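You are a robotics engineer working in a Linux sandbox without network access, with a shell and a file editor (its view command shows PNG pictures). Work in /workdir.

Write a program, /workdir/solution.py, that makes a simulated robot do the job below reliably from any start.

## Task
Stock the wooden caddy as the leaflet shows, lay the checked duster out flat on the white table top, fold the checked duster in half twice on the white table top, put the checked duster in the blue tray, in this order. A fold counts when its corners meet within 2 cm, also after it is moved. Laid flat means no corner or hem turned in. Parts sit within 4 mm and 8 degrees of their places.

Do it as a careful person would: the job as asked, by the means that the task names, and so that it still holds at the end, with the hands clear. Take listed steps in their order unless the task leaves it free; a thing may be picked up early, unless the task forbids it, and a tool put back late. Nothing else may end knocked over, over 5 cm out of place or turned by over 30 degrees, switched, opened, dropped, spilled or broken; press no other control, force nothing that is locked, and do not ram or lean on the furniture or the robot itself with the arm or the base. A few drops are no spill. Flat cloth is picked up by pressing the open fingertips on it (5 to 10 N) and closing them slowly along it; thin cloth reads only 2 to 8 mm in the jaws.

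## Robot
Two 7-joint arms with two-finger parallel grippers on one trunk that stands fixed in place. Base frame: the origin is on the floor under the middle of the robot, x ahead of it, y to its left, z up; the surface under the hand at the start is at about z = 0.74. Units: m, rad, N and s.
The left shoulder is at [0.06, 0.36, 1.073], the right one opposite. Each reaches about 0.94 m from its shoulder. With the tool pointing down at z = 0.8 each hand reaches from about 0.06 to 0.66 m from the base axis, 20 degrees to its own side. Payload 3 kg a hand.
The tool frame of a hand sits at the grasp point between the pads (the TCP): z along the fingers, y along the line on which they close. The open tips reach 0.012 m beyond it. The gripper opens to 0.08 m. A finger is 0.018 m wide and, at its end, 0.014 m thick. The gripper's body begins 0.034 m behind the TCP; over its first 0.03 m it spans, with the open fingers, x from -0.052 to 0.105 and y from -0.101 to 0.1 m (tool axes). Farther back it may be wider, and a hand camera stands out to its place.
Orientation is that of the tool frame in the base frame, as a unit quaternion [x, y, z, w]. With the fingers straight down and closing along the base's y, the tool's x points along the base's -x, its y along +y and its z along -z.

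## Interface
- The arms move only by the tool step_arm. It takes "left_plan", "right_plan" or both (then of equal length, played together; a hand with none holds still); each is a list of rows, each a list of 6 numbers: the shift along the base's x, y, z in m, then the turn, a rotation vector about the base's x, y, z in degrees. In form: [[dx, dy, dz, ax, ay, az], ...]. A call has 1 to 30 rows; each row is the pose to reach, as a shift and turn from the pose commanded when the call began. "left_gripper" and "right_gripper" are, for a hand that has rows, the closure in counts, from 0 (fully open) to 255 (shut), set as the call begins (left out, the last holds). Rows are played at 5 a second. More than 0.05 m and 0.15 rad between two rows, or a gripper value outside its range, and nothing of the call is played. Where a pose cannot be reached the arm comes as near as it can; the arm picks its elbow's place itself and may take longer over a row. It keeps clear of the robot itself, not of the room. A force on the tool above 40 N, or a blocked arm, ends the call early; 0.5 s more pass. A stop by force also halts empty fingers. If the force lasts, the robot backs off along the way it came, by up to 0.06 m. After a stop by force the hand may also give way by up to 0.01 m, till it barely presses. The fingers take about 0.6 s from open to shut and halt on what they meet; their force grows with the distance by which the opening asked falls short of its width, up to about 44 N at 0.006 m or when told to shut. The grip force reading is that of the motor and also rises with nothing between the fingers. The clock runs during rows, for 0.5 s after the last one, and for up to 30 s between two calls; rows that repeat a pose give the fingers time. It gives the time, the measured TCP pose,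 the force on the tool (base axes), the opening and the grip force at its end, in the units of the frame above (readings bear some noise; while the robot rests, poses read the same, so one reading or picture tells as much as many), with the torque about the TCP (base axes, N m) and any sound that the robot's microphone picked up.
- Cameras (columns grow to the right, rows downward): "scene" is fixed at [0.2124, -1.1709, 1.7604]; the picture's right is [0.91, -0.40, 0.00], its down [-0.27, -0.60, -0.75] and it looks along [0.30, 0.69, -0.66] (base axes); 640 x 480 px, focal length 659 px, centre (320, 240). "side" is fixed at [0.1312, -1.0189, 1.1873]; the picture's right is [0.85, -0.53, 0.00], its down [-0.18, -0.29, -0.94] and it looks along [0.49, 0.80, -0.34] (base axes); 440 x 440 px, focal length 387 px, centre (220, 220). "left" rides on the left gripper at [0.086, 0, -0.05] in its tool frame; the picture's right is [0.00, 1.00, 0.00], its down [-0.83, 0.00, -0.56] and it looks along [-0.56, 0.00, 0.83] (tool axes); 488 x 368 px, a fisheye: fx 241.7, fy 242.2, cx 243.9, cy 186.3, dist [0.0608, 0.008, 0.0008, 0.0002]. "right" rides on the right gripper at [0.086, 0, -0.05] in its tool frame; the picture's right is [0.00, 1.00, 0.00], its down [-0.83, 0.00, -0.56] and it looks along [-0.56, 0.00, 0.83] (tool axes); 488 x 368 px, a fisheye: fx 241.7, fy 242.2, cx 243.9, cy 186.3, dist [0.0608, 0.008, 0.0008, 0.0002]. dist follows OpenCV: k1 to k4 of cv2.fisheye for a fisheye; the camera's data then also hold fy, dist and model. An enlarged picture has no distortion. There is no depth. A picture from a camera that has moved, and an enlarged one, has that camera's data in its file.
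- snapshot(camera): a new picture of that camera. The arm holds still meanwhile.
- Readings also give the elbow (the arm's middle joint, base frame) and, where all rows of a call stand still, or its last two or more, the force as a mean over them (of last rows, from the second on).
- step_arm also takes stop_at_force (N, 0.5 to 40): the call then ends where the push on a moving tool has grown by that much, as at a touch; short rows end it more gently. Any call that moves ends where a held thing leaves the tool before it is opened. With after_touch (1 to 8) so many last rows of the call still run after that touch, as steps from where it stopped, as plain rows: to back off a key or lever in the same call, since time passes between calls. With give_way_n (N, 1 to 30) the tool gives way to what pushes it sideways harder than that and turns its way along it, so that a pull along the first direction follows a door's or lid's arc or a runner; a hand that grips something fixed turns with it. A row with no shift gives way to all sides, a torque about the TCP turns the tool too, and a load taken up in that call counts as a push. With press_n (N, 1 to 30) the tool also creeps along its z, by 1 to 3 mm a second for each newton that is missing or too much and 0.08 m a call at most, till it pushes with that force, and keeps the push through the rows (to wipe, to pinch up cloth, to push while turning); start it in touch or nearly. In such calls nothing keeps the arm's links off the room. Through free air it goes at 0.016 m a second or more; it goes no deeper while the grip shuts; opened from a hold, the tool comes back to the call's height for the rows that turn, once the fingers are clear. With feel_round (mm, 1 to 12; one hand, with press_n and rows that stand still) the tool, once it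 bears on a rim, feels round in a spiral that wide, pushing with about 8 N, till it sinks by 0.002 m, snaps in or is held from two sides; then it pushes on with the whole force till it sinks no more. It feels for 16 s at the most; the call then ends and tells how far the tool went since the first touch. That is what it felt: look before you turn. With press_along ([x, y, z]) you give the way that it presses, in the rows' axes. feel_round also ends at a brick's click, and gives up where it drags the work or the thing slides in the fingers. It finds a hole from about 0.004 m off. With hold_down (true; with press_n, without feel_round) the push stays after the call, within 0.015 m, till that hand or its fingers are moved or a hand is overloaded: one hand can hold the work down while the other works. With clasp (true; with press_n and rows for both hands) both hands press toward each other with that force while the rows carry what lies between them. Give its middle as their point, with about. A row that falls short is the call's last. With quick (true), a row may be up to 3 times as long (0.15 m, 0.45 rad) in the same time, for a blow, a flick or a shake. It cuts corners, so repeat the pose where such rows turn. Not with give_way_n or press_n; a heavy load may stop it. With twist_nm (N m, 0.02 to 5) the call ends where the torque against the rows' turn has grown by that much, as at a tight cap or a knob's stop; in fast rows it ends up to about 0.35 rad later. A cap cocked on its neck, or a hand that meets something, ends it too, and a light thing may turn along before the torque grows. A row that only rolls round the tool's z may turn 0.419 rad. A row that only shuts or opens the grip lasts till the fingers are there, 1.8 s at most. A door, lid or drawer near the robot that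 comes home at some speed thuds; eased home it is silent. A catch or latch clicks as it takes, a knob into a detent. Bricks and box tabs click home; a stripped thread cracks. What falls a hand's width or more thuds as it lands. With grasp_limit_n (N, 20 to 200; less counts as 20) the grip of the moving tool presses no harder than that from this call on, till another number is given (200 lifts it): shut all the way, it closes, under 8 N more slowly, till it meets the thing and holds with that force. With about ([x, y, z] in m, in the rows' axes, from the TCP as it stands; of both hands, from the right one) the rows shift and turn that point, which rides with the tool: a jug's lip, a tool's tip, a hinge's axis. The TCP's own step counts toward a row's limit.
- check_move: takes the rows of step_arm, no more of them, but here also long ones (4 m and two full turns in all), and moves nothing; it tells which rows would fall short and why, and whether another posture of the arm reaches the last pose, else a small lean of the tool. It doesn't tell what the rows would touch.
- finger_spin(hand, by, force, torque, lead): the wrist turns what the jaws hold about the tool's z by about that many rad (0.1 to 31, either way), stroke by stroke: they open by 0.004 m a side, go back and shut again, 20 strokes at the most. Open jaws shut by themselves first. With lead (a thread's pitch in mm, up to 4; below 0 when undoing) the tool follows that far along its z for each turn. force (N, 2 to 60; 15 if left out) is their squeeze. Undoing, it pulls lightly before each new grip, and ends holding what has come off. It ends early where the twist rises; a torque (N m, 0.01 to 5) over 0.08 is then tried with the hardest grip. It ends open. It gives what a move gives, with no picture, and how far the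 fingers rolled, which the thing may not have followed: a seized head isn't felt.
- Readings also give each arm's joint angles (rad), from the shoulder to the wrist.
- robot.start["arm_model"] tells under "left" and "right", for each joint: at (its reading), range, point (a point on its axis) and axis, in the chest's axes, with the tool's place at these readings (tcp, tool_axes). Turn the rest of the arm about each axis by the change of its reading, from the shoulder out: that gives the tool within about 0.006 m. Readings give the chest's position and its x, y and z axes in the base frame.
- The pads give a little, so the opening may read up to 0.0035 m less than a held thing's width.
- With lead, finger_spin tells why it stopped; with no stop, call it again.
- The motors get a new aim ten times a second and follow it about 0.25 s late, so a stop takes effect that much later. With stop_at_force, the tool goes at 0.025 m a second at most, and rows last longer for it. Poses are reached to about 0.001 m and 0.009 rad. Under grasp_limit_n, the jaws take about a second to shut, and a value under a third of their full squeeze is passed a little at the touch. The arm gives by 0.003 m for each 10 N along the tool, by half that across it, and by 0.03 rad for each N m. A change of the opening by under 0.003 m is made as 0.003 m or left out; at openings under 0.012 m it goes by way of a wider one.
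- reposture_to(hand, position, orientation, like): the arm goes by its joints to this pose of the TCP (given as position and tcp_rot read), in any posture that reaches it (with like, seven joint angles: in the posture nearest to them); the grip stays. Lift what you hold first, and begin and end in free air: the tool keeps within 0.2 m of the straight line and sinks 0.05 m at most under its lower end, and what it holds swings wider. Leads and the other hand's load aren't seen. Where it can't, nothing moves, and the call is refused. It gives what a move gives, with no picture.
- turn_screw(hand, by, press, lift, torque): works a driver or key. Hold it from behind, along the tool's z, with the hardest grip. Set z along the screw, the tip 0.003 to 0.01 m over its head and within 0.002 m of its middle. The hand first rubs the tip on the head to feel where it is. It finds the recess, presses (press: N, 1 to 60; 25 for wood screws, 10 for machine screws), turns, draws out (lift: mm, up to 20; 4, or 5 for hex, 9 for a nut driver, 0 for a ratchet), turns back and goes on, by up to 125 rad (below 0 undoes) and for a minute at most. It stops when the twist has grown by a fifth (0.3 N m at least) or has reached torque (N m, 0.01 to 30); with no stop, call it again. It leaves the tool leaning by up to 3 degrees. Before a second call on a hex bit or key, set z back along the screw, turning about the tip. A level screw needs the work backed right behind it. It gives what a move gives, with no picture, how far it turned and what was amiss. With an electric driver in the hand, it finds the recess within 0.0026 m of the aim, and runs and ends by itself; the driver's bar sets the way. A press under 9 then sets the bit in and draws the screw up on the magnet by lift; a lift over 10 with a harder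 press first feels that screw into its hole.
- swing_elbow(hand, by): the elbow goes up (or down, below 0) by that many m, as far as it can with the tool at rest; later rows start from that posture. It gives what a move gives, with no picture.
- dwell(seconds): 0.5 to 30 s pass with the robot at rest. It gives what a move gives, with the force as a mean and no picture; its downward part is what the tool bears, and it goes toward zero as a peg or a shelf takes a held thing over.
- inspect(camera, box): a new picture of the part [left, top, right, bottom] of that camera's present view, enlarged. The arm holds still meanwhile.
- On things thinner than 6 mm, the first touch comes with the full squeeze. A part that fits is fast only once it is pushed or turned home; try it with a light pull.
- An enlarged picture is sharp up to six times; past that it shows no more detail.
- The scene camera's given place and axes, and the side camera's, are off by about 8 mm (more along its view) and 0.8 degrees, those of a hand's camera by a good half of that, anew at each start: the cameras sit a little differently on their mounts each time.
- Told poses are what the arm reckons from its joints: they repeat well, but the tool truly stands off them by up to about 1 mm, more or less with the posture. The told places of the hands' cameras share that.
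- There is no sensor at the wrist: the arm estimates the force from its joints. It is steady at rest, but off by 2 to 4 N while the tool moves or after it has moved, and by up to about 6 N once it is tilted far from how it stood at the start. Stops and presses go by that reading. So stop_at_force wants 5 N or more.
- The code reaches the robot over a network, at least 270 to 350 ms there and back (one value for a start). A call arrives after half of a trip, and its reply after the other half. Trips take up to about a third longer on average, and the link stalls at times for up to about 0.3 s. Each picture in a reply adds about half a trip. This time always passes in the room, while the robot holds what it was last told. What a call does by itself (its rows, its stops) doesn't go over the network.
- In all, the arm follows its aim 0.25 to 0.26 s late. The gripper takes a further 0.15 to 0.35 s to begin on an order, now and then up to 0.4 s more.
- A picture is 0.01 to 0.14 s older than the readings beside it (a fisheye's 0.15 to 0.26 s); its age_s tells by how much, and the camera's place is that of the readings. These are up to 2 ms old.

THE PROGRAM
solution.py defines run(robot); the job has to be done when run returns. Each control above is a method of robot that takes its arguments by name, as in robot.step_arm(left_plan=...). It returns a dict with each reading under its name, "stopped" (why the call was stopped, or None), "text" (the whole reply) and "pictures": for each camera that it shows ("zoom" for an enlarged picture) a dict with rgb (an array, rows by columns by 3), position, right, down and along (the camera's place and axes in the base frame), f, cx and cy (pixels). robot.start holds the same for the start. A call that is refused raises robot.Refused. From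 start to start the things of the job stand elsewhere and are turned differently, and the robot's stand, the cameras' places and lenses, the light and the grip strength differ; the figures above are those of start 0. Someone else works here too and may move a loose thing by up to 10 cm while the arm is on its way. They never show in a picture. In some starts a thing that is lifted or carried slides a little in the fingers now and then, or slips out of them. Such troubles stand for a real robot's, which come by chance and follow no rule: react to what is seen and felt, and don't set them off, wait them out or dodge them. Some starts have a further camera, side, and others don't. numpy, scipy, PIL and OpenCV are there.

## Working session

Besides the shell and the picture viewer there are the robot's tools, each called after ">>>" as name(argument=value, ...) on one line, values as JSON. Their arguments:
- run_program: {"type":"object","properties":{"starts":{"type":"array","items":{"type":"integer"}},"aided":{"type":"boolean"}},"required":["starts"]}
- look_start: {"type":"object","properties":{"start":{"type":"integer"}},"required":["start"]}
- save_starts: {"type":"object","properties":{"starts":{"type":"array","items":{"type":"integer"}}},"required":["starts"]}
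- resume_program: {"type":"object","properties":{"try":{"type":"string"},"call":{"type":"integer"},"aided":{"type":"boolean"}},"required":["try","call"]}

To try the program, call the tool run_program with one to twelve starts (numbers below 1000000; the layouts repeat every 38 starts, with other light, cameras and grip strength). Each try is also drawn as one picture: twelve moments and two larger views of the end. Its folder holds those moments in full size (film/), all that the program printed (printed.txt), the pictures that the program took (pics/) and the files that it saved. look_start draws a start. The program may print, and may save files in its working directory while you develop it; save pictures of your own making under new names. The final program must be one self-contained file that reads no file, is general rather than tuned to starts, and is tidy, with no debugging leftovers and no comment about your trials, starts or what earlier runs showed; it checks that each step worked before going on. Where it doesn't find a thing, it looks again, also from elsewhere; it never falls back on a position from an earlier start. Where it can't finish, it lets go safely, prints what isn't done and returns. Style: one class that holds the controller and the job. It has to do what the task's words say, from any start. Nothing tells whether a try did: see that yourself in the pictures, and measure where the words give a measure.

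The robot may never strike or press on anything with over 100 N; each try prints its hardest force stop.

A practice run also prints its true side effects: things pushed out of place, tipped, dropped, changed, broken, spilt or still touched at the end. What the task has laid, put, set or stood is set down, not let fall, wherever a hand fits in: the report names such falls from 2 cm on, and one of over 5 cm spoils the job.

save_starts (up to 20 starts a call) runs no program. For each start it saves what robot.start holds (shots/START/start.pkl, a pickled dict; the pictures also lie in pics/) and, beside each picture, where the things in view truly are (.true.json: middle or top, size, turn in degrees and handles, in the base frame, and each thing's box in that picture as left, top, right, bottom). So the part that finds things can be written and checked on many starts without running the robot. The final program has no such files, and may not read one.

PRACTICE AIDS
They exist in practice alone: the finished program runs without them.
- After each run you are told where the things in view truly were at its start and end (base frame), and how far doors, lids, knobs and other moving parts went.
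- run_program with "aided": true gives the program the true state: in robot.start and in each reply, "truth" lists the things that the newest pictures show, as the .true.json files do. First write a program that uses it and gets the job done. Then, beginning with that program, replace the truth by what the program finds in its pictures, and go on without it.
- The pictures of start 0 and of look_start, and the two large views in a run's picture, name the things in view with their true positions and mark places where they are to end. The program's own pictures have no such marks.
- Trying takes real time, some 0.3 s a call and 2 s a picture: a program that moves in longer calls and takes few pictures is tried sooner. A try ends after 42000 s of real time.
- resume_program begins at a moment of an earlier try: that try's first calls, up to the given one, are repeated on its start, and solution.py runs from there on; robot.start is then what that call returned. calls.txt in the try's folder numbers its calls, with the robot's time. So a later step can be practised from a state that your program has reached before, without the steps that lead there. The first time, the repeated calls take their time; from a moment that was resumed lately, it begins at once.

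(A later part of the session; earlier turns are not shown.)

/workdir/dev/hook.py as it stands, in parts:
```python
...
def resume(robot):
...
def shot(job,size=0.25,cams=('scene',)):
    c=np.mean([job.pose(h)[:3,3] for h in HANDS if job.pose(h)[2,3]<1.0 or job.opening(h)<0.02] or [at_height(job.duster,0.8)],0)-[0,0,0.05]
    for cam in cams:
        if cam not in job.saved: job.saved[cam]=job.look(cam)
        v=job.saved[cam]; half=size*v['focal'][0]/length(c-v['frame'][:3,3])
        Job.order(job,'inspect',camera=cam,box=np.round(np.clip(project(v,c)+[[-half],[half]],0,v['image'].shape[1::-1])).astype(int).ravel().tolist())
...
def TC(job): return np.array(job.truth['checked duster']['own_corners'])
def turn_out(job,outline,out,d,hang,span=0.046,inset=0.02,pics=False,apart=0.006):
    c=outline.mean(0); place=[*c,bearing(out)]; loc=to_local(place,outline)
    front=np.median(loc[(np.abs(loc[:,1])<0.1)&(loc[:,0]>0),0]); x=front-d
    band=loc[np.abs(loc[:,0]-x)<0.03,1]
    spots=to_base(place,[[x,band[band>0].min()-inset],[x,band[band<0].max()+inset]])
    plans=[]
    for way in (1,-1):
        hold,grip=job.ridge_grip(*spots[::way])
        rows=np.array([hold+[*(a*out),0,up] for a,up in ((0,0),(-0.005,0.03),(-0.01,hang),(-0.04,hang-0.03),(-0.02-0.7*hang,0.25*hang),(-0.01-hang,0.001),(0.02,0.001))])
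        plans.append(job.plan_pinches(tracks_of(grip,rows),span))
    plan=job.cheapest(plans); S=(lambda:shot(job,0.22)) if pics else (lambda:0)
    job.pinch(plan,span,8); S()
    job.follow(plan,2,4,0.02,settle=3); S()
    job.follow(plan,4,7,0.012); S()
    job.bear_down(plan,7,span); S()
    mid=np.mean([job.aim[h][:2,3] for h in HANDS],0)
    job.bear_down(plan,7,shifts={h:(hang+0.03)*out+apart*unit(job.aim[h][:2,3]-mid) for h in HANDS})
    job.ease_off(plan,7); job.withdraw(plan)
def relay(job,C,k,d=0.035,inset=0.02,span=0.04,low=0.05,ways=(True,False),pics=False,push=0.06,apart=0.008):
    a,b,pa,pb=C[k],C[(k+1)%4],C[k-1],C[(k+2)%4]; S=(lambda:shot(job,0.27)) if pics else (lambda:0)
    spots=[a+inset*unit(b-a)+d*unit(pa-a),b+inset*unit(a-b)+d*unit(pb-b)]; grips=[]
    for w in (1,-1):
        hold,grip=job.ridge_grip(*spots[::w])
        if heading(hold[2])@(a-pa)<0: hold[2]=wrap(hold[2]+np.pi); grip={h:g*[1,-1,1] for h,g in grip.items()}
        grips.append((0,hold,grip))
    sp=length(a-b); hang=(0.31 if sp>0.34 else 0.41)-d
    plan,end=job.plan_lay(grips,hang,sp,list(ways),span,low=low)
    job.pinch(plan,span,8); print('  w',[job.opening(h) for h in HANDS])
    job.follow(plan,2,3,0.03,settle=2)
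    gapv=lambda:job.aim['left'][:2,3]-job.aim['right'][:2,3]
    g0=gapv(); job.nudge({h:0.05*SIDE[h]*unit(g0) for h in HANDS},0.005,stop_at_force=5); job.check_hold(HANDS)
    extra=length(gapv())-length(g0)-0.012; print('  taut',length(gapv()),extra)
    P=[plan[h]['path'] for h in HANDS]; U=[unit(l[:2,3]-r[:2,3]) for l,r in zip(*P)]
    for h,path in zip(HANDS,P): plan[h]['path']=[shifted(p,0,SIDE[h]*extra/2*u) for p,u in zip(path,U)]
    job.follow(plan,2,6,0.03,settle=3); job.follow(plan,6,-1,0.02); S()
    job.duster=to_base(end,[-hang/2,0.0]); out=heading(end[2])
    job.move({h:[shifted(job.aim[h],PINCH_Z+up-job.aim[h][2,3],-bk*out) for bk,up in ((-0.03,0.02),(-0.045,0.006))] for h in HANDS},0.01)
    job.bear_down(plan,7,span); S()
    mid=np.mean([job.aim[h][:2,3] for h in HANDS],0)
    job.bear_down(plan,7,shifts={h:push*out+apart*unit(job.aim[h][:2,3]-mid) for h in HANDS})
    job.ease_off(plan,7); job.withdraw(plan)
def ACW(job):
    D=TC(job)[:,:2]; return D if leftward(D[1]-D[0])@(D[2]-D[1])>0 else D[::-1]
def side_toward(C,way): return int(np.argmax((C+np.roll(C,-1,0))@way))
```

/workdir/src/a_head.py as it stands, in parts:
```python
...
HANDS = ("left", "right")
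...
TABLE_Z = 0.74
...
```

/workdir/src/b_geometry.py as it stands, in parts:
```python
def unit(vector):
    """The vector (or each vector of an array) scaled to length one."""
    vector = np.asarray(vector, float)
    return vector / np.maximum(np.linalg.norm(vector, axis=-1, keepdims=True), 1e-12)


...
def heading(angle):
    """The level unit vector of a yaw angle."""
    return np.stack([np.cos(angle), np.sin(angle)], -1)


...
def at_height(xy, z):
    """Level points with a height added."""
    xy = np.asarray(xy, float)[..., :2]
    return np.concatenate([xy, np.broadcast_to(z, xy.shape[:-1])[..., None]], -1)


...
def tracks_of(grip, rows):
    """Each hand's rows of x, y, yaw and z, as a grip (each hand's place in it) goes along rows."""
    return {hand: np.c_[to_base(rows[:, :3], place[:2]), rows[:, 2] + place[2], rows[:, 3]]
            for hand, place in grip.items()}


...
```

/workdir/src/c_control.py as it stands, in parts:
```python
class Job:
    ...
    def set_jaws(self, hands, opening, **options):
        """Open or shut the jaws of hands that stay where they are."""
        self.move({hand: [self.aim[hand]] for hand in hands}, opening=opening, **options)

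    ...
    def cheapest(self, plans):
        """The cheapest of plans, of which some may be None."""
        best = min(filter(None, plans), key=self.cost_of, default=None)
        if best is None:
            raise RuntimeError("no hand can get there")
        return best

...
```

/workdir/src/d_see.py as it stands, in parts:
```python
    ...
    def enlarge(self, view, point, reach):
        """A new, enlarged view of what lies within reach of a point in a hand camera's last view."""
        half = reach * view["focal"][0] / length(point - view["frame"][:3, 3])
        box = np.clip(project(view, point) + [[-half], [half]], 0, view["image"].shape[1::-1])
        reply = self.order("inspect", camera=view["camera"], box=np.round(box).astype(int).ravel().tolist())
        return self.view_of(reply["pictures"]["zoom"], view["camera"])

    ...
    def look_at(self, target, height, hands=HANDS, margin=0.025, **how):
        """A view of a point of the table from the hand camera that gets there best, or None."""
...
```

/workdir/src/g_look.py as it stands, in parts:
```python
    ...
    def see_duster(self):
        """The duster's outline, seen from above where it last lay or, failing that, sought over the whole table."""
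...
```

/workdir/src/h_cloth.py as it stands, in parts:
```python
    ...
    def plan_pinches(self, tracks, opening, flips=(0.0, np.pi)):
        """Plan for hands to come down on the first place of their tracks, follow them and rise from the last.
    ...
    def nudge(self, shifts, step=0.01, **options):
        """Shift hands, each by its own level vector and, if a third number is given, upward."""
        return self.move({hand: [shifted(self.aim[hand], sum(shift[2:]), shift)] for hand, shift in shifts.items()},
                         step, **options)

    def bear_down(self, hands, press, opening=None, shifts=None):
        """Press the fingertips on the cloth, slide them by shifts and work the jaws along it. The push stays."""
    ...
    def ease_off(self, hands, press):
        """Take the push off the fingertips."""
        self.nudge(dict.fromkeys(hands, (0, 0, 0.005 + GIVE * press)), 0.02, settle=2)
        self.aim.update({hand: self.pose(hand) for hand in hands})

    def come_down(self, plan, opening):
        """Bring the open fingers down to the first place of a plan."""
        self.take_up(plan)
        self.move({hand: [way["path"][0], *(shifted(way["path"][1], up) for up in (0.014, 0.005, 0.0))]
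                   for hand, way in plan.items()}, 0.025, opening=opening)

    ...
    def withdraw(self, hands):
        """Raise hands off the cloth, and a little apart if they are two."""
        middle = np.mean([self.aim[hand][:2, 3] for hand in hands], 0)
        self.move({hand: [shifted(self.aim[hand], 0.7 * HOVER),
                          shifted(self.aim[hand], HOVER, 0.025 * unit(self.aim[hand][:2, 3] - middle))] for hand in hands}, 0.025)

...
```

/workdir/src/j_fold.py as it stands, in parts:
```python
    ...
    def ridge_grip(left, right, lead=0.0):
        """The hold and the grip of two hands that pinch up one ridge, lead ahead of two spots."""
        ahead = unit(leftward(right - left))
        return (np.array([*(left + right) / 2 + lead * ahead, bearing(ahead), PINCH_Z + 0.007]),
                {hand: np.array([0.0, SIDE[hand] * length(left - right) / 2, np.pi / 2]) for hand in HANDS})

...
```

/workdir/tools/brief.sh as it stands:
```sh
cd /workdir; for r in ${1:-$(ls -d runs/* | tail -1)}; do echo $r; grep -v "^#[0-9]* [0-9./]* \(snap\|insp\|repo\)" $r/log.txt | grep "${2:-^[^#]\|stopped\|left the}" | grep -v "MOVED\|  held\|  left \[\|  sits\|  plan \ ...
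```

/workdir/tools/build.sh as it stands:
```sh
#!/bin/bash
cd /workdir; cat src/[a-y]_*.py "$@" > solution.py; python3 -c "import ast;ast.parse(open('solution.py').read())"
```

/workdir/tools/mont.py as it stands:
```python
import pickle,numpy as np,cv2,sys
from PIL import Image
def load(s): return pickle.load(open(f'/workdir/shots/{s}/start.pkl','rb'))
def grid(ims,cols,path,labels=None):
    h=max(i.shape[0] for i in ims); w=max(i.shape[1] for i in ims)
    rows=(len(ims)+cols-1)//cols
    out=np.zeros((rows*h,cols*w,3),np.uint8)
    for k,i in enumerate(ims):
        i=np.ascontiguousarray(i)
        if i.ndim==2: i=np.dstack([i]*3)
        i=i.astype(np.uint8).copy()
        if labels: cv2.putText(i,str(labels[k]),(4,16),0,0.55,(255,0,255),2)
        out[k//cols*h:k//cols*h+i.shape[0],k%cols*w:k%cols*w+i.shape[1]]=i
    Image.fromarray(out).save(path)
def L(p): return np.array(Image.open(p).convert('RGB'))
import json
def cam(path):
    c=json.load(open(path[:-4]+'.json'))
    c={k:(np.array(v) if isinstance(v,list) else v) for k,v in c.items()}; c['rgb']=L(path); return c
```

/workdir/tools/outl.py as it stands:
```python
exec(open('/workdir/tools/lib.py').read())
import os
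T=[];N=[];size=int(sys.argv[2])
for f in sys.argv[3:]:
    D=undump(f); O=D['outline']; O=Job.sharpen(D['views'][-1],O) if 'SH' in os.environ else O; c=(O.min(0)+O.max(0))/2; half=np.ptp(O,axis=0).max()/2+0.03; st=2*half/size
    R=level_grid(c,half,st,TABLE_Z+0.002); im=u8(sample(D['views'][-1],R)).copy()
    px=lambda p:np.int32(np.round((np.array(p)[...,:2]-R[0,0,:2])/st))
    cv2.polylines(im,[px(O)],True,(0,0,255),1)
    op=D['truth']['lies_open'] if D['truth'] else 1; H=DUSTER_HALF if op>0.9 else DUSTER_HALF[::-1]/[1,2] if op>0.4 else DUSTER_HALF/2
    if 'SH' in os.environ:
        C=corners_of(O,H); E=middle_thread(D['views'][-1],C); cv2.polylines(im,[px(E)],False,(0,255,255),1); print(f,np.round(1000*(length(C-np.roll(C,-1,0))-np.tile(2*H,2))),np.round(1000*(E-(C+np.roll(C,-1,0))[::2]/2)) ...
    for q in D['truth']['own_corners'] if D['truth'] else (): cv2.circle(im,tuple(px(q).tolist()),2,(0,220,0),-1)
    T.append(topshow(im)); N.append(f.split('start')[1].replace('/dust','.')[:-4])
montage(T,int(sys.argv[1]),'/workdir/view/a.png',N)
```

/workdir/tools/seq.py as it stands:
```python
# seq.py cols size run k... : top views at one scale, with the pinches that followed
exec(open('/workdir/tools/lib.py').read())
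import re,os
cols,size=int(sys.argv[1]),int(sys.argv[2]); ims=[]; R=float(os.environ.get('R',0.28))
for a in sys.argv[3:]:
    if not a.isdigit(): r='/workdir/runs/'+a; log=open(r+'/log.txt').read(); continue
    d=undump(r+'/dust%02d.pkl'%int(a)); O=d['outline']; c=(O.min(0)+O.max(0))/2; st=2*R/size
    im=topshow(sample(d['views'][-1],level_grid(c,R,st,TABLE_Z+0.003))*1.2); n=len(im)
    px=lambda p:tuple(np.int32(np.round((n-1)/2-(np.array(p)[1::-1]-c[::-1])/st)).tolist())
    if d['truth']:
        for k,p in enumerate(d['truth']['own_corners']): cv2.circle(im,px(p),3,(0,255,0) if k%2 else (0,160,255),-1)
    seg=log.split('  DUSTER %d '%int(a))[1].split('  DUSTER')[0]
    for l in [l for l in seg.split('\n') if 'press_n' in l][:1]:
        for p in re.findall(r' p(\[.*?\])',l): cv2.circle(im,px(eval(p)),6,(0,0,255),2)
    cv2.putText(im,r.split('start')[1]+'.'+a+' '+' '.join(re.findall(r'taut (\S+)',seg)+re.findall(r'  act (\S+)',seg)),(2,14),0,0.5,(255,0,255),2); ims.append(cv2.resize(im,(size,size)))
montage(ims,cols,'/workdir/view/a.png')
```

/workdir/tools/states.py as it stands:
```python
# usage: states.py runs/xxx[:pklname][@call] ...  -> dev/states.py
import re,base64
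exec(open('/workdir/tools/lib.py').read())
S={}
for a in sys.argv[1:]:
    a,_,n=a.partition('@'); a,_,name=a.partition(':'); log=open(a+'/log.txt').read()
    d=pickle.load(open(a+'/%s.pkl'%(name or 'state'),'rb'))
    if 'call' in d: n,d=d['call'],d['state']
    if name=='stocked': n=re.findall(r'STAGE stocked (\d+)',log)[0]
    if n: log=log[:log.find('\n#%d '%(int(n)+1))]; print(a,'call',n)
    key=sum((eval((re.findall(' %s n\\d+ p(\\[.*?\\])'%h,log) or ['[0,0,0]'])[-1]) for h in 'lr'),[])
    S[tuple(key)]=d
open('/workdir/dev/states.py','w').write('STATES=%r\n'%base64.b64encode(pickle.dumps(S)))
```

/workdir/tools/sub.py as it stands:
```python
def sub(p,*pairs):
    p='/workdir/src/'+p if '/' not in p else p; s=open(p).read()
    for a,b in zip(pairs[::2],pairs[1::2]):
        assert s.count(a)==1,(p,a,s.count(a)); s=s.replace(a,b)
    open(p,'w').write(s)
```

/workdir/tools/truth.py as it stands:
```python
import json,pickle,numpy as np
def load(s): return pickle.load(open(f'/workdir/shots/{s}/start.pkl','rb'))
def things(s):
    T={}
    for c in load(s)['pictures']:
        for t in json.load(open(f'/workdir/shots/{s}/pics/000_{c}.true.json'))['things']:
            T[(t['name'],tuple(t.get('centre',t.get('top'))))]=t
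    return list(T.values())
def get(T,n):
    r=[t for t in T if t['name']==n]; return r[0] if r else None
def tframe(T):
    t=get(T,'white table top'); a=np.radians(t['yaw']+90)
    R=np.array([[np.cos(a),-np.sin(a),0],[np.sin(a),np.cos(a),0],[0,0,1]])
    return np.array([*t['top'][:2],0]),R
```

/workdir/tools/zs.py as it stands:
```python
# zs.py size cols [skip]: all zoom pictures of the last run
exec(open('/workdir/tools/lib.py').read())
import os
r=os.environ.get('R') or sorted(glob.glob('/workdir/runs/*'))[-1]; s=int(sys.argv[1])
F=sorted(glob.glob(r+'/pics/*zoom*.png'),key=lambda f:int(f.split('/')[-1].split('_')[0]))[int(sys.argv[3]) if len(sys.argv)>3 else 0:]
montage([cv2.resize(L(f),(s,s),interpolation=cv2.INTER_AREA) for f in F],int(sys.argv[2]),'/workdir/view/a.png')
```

View /workdir/view/a.png

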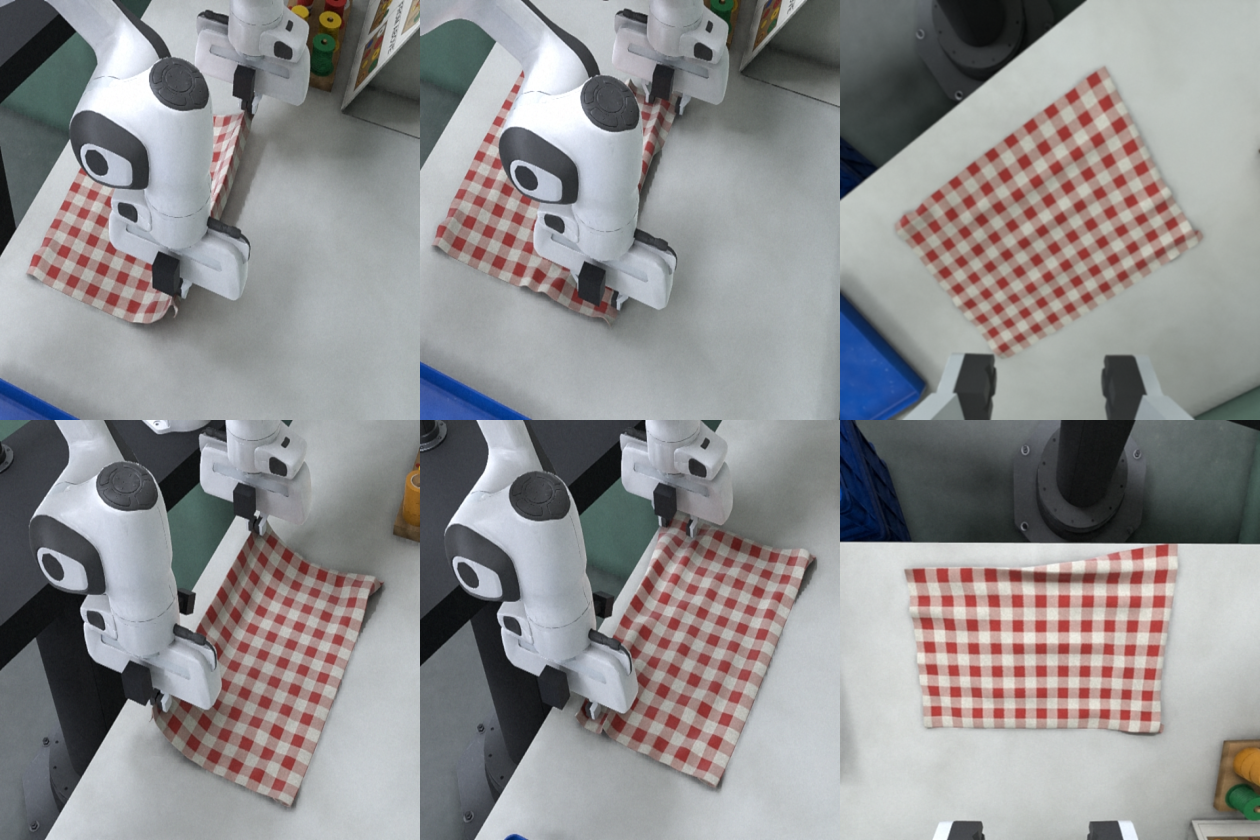

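```bash
cd /workdir && cat >> dev/hook.py <<'E'
def smooth(job,a,b,apart=0.02,push=(0,0),span=0.0,press=5,turn=np.pi/2):
    plans=[]
    for w in (1,-1):
        hold,grip=job.ridge_grip(*[a,b][::w]); plans.append(job.plan_pinches(tracks_of(grip,hold[None]),span,np.arange(4)*np.pi/2 if span==0 else (0,np.pi)))
    plan=job.cheapest(plans); job.come_down(plan,span)
    job.bear_down(plan,press,shifts={h:np.array(push)+apart*unit(job.aim[h][:2,3]-(a+b)/2) for h in HANDS})
    job.ease_off(plan,press); job.withdraw(plan)
def inner(C,k,r=0.025): return C[k%4]+r*(unit(C[(k+1)%4]-C[k%4])+unit(C[k%4-1]-C[k%4]))
E
cat > dev/c22.py <<'E'
def run(robot):
    job=resume(robot)
    try:
        job.see_duster()
        for way in ([0,1],[-1,0],[1,0],[0,1]):
            C=ACW(job); k=side_toward(C,way)
            smooth(job,inner(C,k,0.02),inner(C,k+1,0.02))
            job.see_duster()
    except Exception: traceback.print_exc(file=sys.stdout)
E
tools/build.sh dev/hook.py dev/states.py dev/c22.py
```

```text
(no output)
```

>>> resume_program(try="060_start13", call=337, aided=true)

```text
start 13: the program ran to its end; ended at 825 s after 47 calls; force stops 0; side effects: none; picture: runs/067_start13/film.png
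truly, at the start (base frame, m): wooden caddy middle [0.644, 0.473, 0.78], turned -74.0 degrees; white sleeving spool middle [0.292, 0.634, 0.762], turned -161.0 degrees; red sleeving spool middle [0.39, 0.636, 0.762], turned 111.0 degrees; yellow sleeving spool middle [0.422, 0.396, 0.762], turned 154.0 degrees; green sleeving spool middle [0.52, 0.305, 0.762], turned 84.0 degrees; blue terminal pot middle [0.595, 0.221, 0.764], turned 136.0 degrees; red terminal pot middle [0.451, 0.275, 0.764], turned -29.0 degrees; yellow terminal pot middle [0.608, 0.688, 0.764], turned -33.0 degrees; amber tape roll middle [0.329, 0.561, 0.749], turned -108.0 degrees; amber tape roll middle [0.473, 0.497, 0.749], turned -100.0 degrees; amber tape roll middle [0.484, 0.652, 0.749], turned -109.0 degrees; checked duster middle [0.613, 0.029, 0.768], its own corners [[0.49, 0.073, 0.747], [0.59, 0.033, 0.741], [0.707, 0.033, 0.741], [0.603, 0.005, 0.802]], 15% lying open; white table top top [0.726, 0.092, 0.74], turned -77.0 degrees; tray top [0.788, -0.288, 0.744], turned -76.0 degrees
truly, at the end (base frame, m): wooden caddy middle [0.646, 0.478, 0.78], turned -75.0 degrees; white sleeving spool middle [0.655, 0.576, 0.78], turned 159.0 degrees; red sleeving spool middle [0.672, 0.516, 0.78], turned 1.0 degrees; yellow sleeving spool middle [0.688, 0.456, 0.78], turned 43.0 degrees; green sleeving spool middle [0.704, 0.396, 0.78], turned 83.0 degrees; blue terminal pot middle [0.594, 0.559, 0.77], turned 76.0 degrees; red terminal pot middle [0.609, 0.505, 0.77], turned 91.0 degrees; yellow terminal pot middle [0.623, 0.451, 0.77], turned -133.0 degrees; amber tape roll middle [0.639, 0.385, 0.786], turned -138.0 degrees; amber tape roll middle [0.64, 0.384, 0.767], turned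 -121.0 degrees; amber tape roll middle [0.638, 0.386, 0.805], turned -150.0 degrees; checked duster middle [0.593, -0.051, 0.742], its own corners [[0.691, 0.191, 0.741], [0.405, 0.088, 0.741], [0.488, -0.284, 0.741], [0.787, -0.213, 0.741]], 93% lying open; white table top top [0.726, 0.092, 0.74], turned -77.0 degrees; tray top [0.705, -0.467, 0.744], turned -76.0 degrees
```

```bash
cd /workdir; tools/brief.sh; r=$(ls -d runs/* | tail -1); grep press_n $r/log.txt | cut -c1-190; python3 tools/outl.py 3 450 $r/dust*.pkl runs/066_start13/dust02.pkl
```

```text
runs/067_start13
  DUSTER 1 [[0.707, 0.194], [0.429, 0.115], [0.487, -0.258], [0.786, -0.2]] adj [289. 377. 305. 402.] 0.761 0.9
  DUSTER 2 [[0.702, 0.196], [0.415, 0.113], [0.488, -0.259], [0.784, -0.198]] adj [299. 379. 302. 402.] 0.759 0.91
  DUSTER 3 [[0.692, 0.19], [0.415, 0.098], [0.49, -0.278], [0.785, -0.199]] adj [292. 383. 305. 400.] 0.759 0.91
  DUSTER 4 [[0.699, 0.184], [0.42, 0.093], [0.488, -0.283], [0.791, -0.219]] adj [293. 382. 310. 413.] 0.756 0.93
  DUSTER 5 [[0.691, 0.191], [0.405, 0.088], [0.488, -0.284], [0.787, -0.213]] adj [304. 381. 307. 415.] 0.755 0.93
#7 745.5/13 step  l n5 p[0.6928, 0.1685, 0.7645] f[0.2, 1.7, 5.5] w0.0 r n5 p[0.4518, 0.1013, 0.7544] f[0.4, -1.3, 6.3] w0.0  press_n 
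#8 747.0/16 step  l n3 p[0.711, 0.1742, 0.7608] f[-0.9, 0.7, 2.1] w0.0 r n3 p[0.434, 0.0967, 0.7543] f[3.2, -0.1, 5.5] w0.0  press_n 
#18 768.2/34 step  l n5 p[0.4384, 0.0991, 0.7575] f[-0.6, 0.1, 1.4] w0.0 r n5 p[0.5045, -0.2349, 0.7541] f[-0.5, 0.3, 7.2] w0.0  press_n 
#19 769.5/36 step  l n2 p[0.4344, 0.1183, 0.7566] f[0.7, -0.2, 1.5] w0.0 r n2 p[0.508, -0.2539, 0.7541] f[1.3, 1.7, 4.3] w0.0  press_n 
#29 790.3/52 step  l n5 p[0.678, 0.1644, 0.7576] f[0.3, -0.2, 1.5] w0.0 r n5 p[0.762, -0.1845, 0.7539] f[-1.3, -0.4, 6.2] w0.0  press_n 
#30 791.7/55 step  l n3 p[0.6736, 0.1831, 0.7541] f[1.2, -1.7, 1.5] w0.0 r n3 p[0.7669, -0.2024, 0.7542] f[1.2, 3.1, 5.0] w0.0  press_n 
#40 812.4/72 step  l n5 p[0.6849, 0.1587, 0.7564] f[1.0, -0.2, 3.1] w0.0 r n5 p[0.4435, 0.0807, 0.7545] f[0.7, -1.9, 7.2] w0.0  press_n 
#41 813.6/75 step  l n2 p[0.7033, 0.1649, 0.7544] f[0.3, 1.5, 0.9] w0.0 r n2 p[0.4246, 0.0748, 0.7545] f[2.7, 0.2, 3.6] w0.0  press_n 
```

View /workdir/view/a.png

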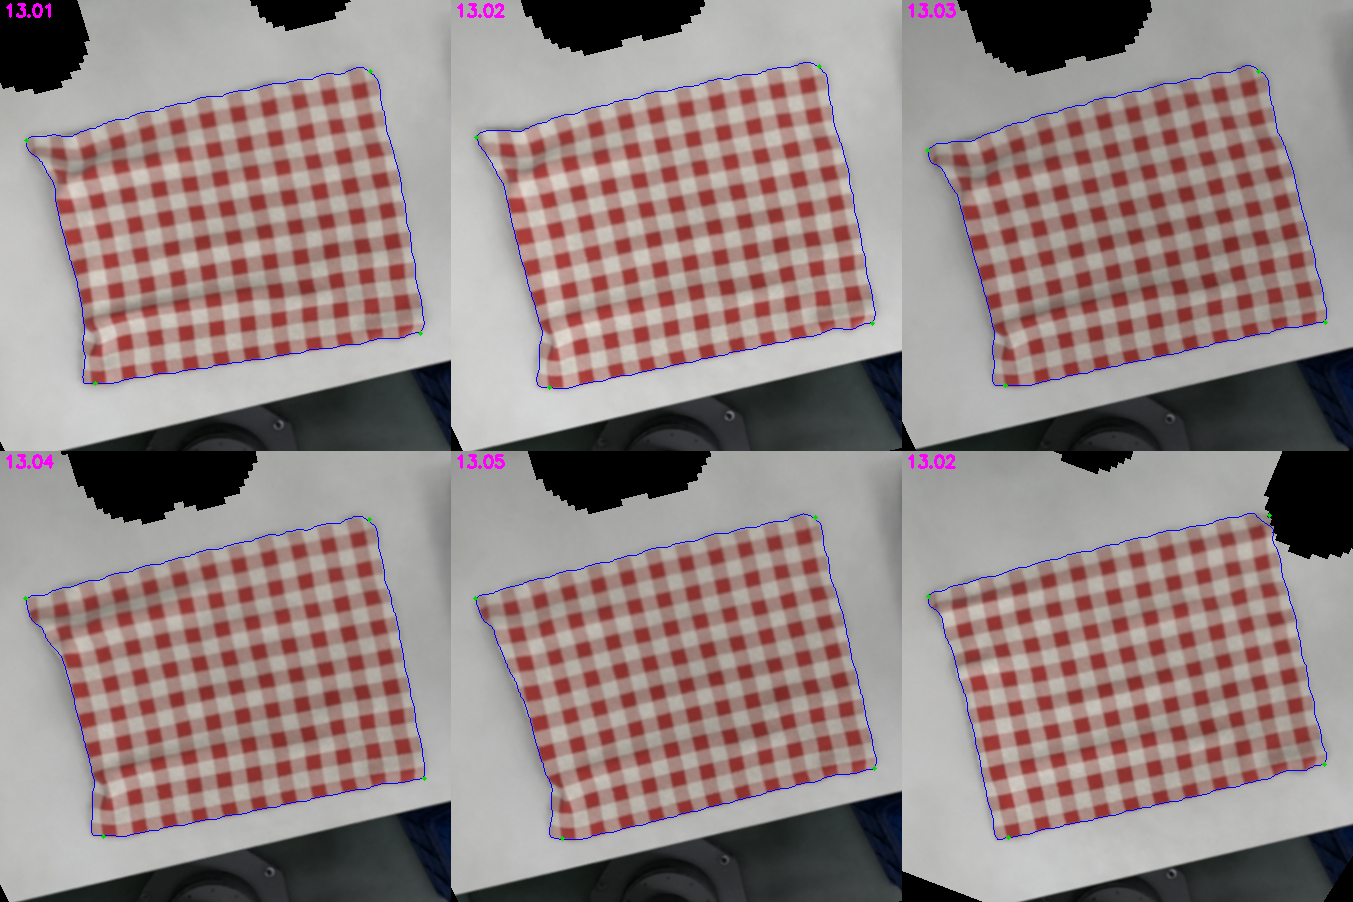

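```bash
cd /workdir && grep -n "def look_at" -A32 src/d_see.py; grep -n "def enlarge" -A14 src/d_see.py; grep -n "def look\b" -A8 src/d_see.py; python3 tools/seq.py 4 400 060_start13 2 3 4 5 6 7 39 40 41 42 43 44
```

```text
59:    def look_at(self, target, height, hands=HANDS, margin=0.025, **how):
60-        """A view of a point of the table from the hand camera that gets there best, or None."""
61-        plans = [self.plan({hand: self.viewpoints(hand, target, height, **how)}, margin=margin) for hand in hands]
62-        costs = [plan[hand]["cost"] + length(target[:2] - self.arms[hand]["points"][0, :2]) if plan else np.inf
63-                 for hand, plan in zip(hands, plans)]
64-        if not np.isfinite(min(costs)):
65-            return None
66-        self.take_up(plans[np.argmin(costs)])
67-        return self.look(hands[np.argmin(costs)])
68-
69-    @staticmethod
70-    def track_features(views, centre):
71-        """The pixels (views x features, NaN if lost) of small features of the things about a centre."""
72-        step, level = 0.001, TABLE_Z + 0.025
73-        raster = level_grid(centre, 0.26, step, level)
74-        pictures, valid = [], []
75-        for view in views:
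76-            grey = np.log(sample(view, raster)[..., 1] + 15)
77-            seen = np.isfinite(grey)
78-            grey = np.where(seen, grey, np.nanmean(grey))
79-            detail = cv2.GaussianBlur(grey, (0, 0), 1.0) - cv2.GaussianBlur(grey, (0, 0), 8.0)
80-            pictures.append(np.clip(128 + 110 * detail, 0, 255).astype(np.uint8))
81-            valid.append(ndimage.minimum_filter(seen, 25, mode="constant").astype(np.uint8))
82-        first = cv2.goodFeaturesToTrack(pictures[0], 250, 0.02, 8, mask=valid[0], blockSize=9)
83-        if first is None:
84-            raise RuntimeError("the camera shows nothing to take its bearings by")
85-        tracks = [first[:, 0]]
86-        for picture, seen in zip(pictures[1:], valid[1:]):
87-            there, found, _ = cv2.calcOpticalFlowPyrLK(pictures[0], picture, first, None, winSize=(15, 15), maxLevel=3)
88-            back, _, _ = cv2.calcOpticalFlowPyrLK(picture, pictures[0], there, None, winSize=(15, 15), maxLevel=3)
89-            good = (found[:, 0] > 0) & (length(back - first)[:, 0] < 0.3)
90-            good &= ndimage.map_coordinates(seen, there[:, 0, ::-1].T, order=0) > 0
91-            tracks.append(np.where(good[:, None], there[:, 0], np.nan))
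40:    def enlarge(self, view, point, reach):
41-        """A new, enlarged view of what lies within reach of a point in a hand camera's last view."""
42-        half = reach * view["focal"][0] / length(point - view["frame"][:3, 3])
43-        box = np.clip(project(view, point) + [[-half], [half]], 0, view["image"].shape[1::-1])
44-        reply = self.order("inspect", camera=view["camera"], box=np.round(box).astype(int).ravel().tolist())
45-        return self.view_of(reply["pictures"]["zoom"], view["camera"])
46-
47-    def viewpoints(self, hand, target, height, yaw=None, slant=0.3):
48-        """Choices of poses whose camera, height above a point, sees it from about slant off the vertical."""
49-        outward = bearing(target[:2] - self.arms[hand]["points"][0, :2])
50-        wanted = self.table[2] if yaw is None else yaw
51-        choices = []
52-        for turn, extra, tilt in grid([0, -0.4, 0.4, -0.8, 0.8], [0, 0.15, 0.3, 0.45], [0, 0.25, 0.5]):
53-            ahead = heading(wanted + turn)
54-            eye = at_height(target[:2] - height * np.tan(slant + extra) * ahead, TABLE_Z + height)
36:    def look(self, camera):
37-        """A new view from a camera."""
38-        return self.view_of(self.order("snapshot", camera=camera)["pictures"][camera], camera)
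39-
40-    def enlarge(self, view, point, reach):
41-        """A new, enlarged view of what lies within reach of a point in a hand camera's last view."""
42-        half = reach * view["focal"][0] / length(point - view["frame"][:3, 3])
43-        box = np.clip(project(view, point) + [[-half], [half]], 0, view["image"].shape[1::-1])
44-        reply = self.order("inspect", camera=view["camera"], box=np.round(box).astype(int).ravel().tolist())
```

View /workdir/view/a.png

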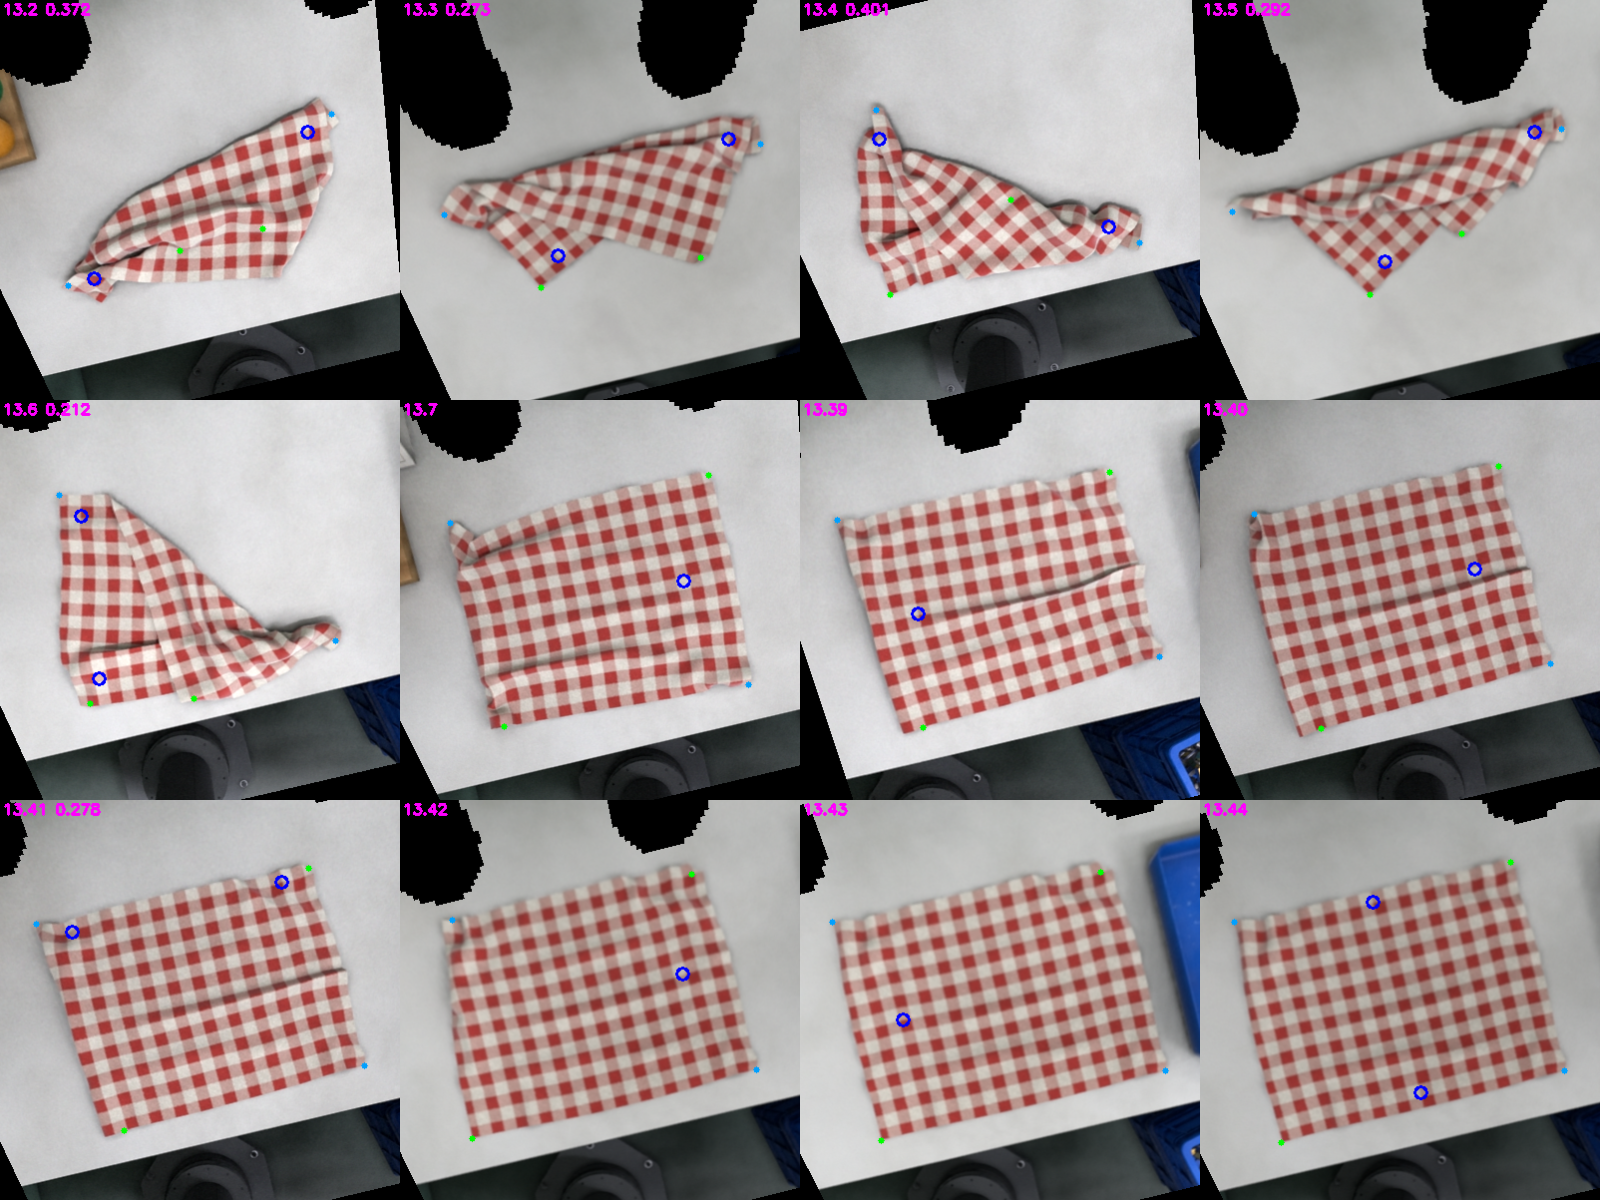

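```bash
cd /workdir && python3 - <<'E'
exec(open('tools/sub.py').read())
sub('dev/hook.py',"low=0.05,","low=0.05,flip=1,","if heading(hold[2])@(a-pa)<0:","if flip*heading(hold[2])@(a-pa)<0:",
"hang=(0.31 if sp>0.34 else 0.41)-d","hang=(0.31 if sp>0.34 else 0.41)-d-0.02",
"    job.bear_down(plan,7,span); S()\n    mid=np.mean([job.aim[h][:2,3] for h in HANDS],0)\n    job.bear_down(plan,7,shifts={h:push",
"""    if flip<0 or push is None:
        job.set_jaws(plan,0.024)
        for shift in ((0,0,0.006),0.05*out): job.nudge(dict.fromkeys(plan,shift))
        return job.withdraw(plan)
    job.bear_down(plan,7,span); S()\n    mid=np.mean([job.aim[h][:2,3] for h in HANDS],0)\n    job.bear_down(plan,7,shifts={h:push""")
E
cat >> dev/hook.py <<'E'
def close(job,p,yaw,h=0.2,slant=0.8,r=0.1):
    v=job.look_at(np.array(p[:2]),h,slant=slant,yaw=yaw)
    if v is not None: job.enlarge(v,at_height(p[:2],TABLE_Z),r)
E
cat > dev/c22.py <<'E'
def run(robot):
    job=resume(robot)
    try:
        job.see_duster(); C=ACW(job)
        relay(job,C,side_toward(C,[-1,0]),pics=True,inset=0.03,d=0.03,flip=-1,ways=[True])
        job.see_duster(); print(TC(job)); C=ACW(job); k=side_toward(C,[0,1])
        close(job,(C[k]+C[(k+1)%4])/2,0.2,r=0.13); shot(job,0.25)
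    except Exception: traceback.print_exc(file=sys.stdout)
E
cat > dev/c23.py <<'E'
def run(robot):
    job=resume(robot)
    try:
        job.see_duster(); C=ACW(job)
        relay(job,C,side_toward(C,[0,-1]),pics=True,inset=0.02,d=0.03,push=0.0,ways=[True])
        job.see_duster(); print(TC(job)); shot(job,0.25)
    except Exception: traceback.print_exc(file=sys.stdout)
E
tools/build.sh dev/hook.py dev/states.py dev/c22.py
```

```text
(no output)
```

>>> resume_program(try="060_start13", call=337, aided=true)

```text
start 13: the program ran to its end; ended at 791 s after 29 calls; force stops 0; side effects: none; picture: runs/068_start13/film.png
truly, at the start (base frame, m): wooden caddy middle [0.644, 0.473, 0.78], turned -74.0 degrees; white sleeving spool middle [0.292, 0.634, 0.762], turned -161.0 degrees; red sleeving spool middle [0.39, 0.636, 0.762], turned 111.0 degrees; yellow sleeving spool middle [0.422, 0.396, 0.762], turned 154.0 degrees; green sleeving spool middle [0.52, 0.305, 0.762], turned 84.0 degrees; blue terminal pot middle [0.595, 0.221, 0.764], turned 136.0 degrees; red terminal pot middle [0.451, 0.275, 0.764], turned -29.0 degrees; yellow terminal pot middle [0.608, 0.688, 0.764], turned -33.0 degrees; amber tape roll middle [0.329, 0.561, 0.749], turned -108.0 degrees; amber tape roll middle [0.473, 0.497, 0.749], turned -100.0 degrees; amber tape roll middle [0.484, 0.652, 0.749], turned -109.0 degrees; checked duster middle [0.613, 0.029, 0.768], its own corners [[0.49, 0.073, 0.747], [0.59, 0.033, 0.741], [0.707, 0.033, 0.741], [0.603, 0.005, 0.802]], 15% lying open; white table top top [0.726, 0.092, 0.74], turned -77.0 degrees; tray top [0.788, -0.288, 0.744], turned -76.0 degrees
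truly, at the end (base frame, m): wooden caddy middle [0.646, 0.478, 0.78], turned -75.0 degrees; white sleeving spool middle [0.655, 0.576, 0.78], turned 159.0 degrees; red sleeving spool middle [0.672, 0.516, 0.78], turned 1.0 degrees; yellow sleeving spool middle [0.688, 0.456, 0.78], turned 43.0 degrees; green sleeving spool middle [0.704, 0.396, 0.78], turned 83.0 degrees; blue terminal pot middle [0.594, 0.559, 0.77], turned 76.0 degrees; red terminal pot middle [0.609, 0.505, 0.77], turned 91.0 degrees; yellow terminal pot middle [0.623, 0.451, 0.77], turned -133.0 degrees; amber tape roll middle [0.639, 0.385, 0.786], turned -138.0 degrees; amber tape roll middle [0.64, 0.384, 0.767], turned -121.0 degrees; amber tape roll middle [0.638, 0.386, 0.805], turned -150.0 degrees; checked duster middle [0.601, 0.033, 0.742], its own corners [[0.408, 0.199, 0.741], [0.648, 0.248, 0.756], [0.748, -0.141, 0.751], [0.507, -0.193, 0.75]], 90% lying open; white table top top [0.726, 0.092, 0.74], turned -77.0 degrees; tray top [0.705, -0.467, 0.744], turned -76.0 degrees
```

```bash
cd /workdir && tools/brief.sh; python3 tools/zs.py 400 5 2; cp view/a.png view/b.png; tools/build.sh dev/hook.py dev/states.py dev/c23.py
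```

```text
runs/068_start13
  DUSTER 1 [[0.707, 0.194], [0.429, 0.115], [0.487, -0.258], [0.786, -0.2]] adj [289. 377. 305. 402.] 0.761 0.9
  lay 0.28 left right [0.671  0.038  0.2316] True 0.1
  w [0.0025, 0.0023]
  taut 0.3302403518651226 -0.00179141610353405
  DUSTER 2 [[0.408, 0.199], [0.648, 0.248], [0.748, -0.141], [0.507, -0.193]] adj [245. 402. 247. 404.] 0.757 0.9
[[ 0.408  0.199  0.741]
 [ 0.648  0.248  0.756]
 [ 0.748 -0.141  0.751]
 [ 0.507 -0.193  0.75 ]]
```

>>> resume_program(try="060_start13", call=337, aided=true)

```text
start 13: the program ran to its end; ended at 734 s after 3 calls; force stops 0; side effects: none; picture: runs/069_start13/film.png
truly, at the start (base frame, m): wooden caddy middle [0.644, 0.473, 0.78], turned -74.0 degrees; white sleeving spool middle [0.292, 0.634, 0.762], turned -161.0 degrees; red sleeving spool middle [0.39, 0.636, 0.762], turned 111.0 degrees; yellow sleeving spool middle [0.422, 0.396, 0.762], turned 154.0 degrees; green sleeving spool middle [0.52, 0.305, 0.762], turned 84.0 degrees; blue terminal pot middle [0.595, 0.221, 0.764], turned 136.0 degrees; red terminal pot middle [0.451, 0.275, 0.764], turned -29.0 degrees; yellow terminal pot middle [0.608, 0.688, 0.764], turned -33.0 degrees; amber tape roll middle [0.329, 0.561, 0.749], turned -108.0 degrees; amber tape roll middle [0.473, 0.497, 0.749], turned -100.0 degrees; amber tape roll middle [0.484, 0.652, 0.749], turned -109.0 degrees; checked duster middle [0.613, 0.029, 0.768], its own corners [[0.49, 0.073, 0.747], [0.59, 0.033, 0.741], [0.707, 0.033, 0.741], [0.603, 0.005, 0.802]], 15% lying open; white table top top [0.726, 0.092, 0.74], turned -77.0 degrees; tray top [0.788, -0.288, 0.744], turned -76.0 degrees
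truly, at the end (base frame, m): wooden caddy middle [0.646, 0.478, 0.78], turned -75.0 degrees; white sleeving spool middle [0.655, 0.576, 0.78], turned 159.0 degrees; red sleeving spool middle [0.672, 0.516, 0.78], turned 1.0 degrees; yellow sleeving spool middle [0.688, 0.456, 0.78], turned 43.0 degrees; green sleeving spool middle [0.704, 0.396, 0.78], turned 83.0 degrees; blue terminal pot middle [0.594, 0.559, 0.77], turned 76.0 degrees; red terminal pot middle [0.609, 0.505, 0.77], turned 91.0 degrees; yellow terminal pot middle [0.623, 0.451, 0.77], turned -133.0 degrees; amber tape roll middle [0.639, 0.385, 0.786], turned -138.0 degrees; amber tape roll middle [0.64, 0.384, 0.767], turned -121.0 degrees; amber tape roll middle [0.638, 0.386, 0.805], turned -150.0 degrees; checked duster middle [0.603, -0.033, 0.743], its own corners [[0.707, 0.194, 0.741], [0.429, 0.115, 0.741], [0.487, -0.258, 0.741], [0.786, -0.2, 0.741]], 90% lying open; white table top top [0.726, 0.092, 0.74], turned -77.0 degrees; tray top [0.705, -0.467, 0.744], turned -76.0 degrees
```

```bash
cd /workdir; tools/brief.sh; python3 - <<'E'
exec(open('/workdir/tools/lib.py').read())
F=[f for r in sorted(glob.glob('runs/*'))[-2:] for f in sorted(glob.glob(r+'/pics/*zoom*.png'))[2:]]
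montage([cv2.resize(L(f),(440,440)) for f in F],3,'view/a.png')
E
```

```text
runs/069_start13
  DUSTER 1 [[0.707, 0.194], [0.429, 0.115], [0.487, -0.258], [0.786, -0.2]] adj [289. 377. 305. 402.] 0.761 0.9
Traceback (most recent call last):
  File "solution.py", line 2363, in run
    relay(job,C,side_toward(C,[0,-1]),pics=True,inset=0.02,d=0.03,push=0.0,ways=[True])
    ~~~~~^^^^^^^^^^^^^^^^^^^^^^^^^^^^^^^^^^^^^^^^^^^^^^^^^^^^^^^^^^^^^^^^^^^^^^^^^^^^^^
  File "solution.py", line 2325, in relay
    plan,end=job.plan_lay(grips,hang,sp,list(ways),span,low=low)
             ~~~~~~~~~~~~^^^^^^^^^^^^^^^^^^^^^^^^^^^^^^^^^^^^^^^
  File "solution.py", line 1877, in plan_lay
    raise RuntimeError("the hands cannot lay it out")
RuntimeError: the hands cannot lay it out
```

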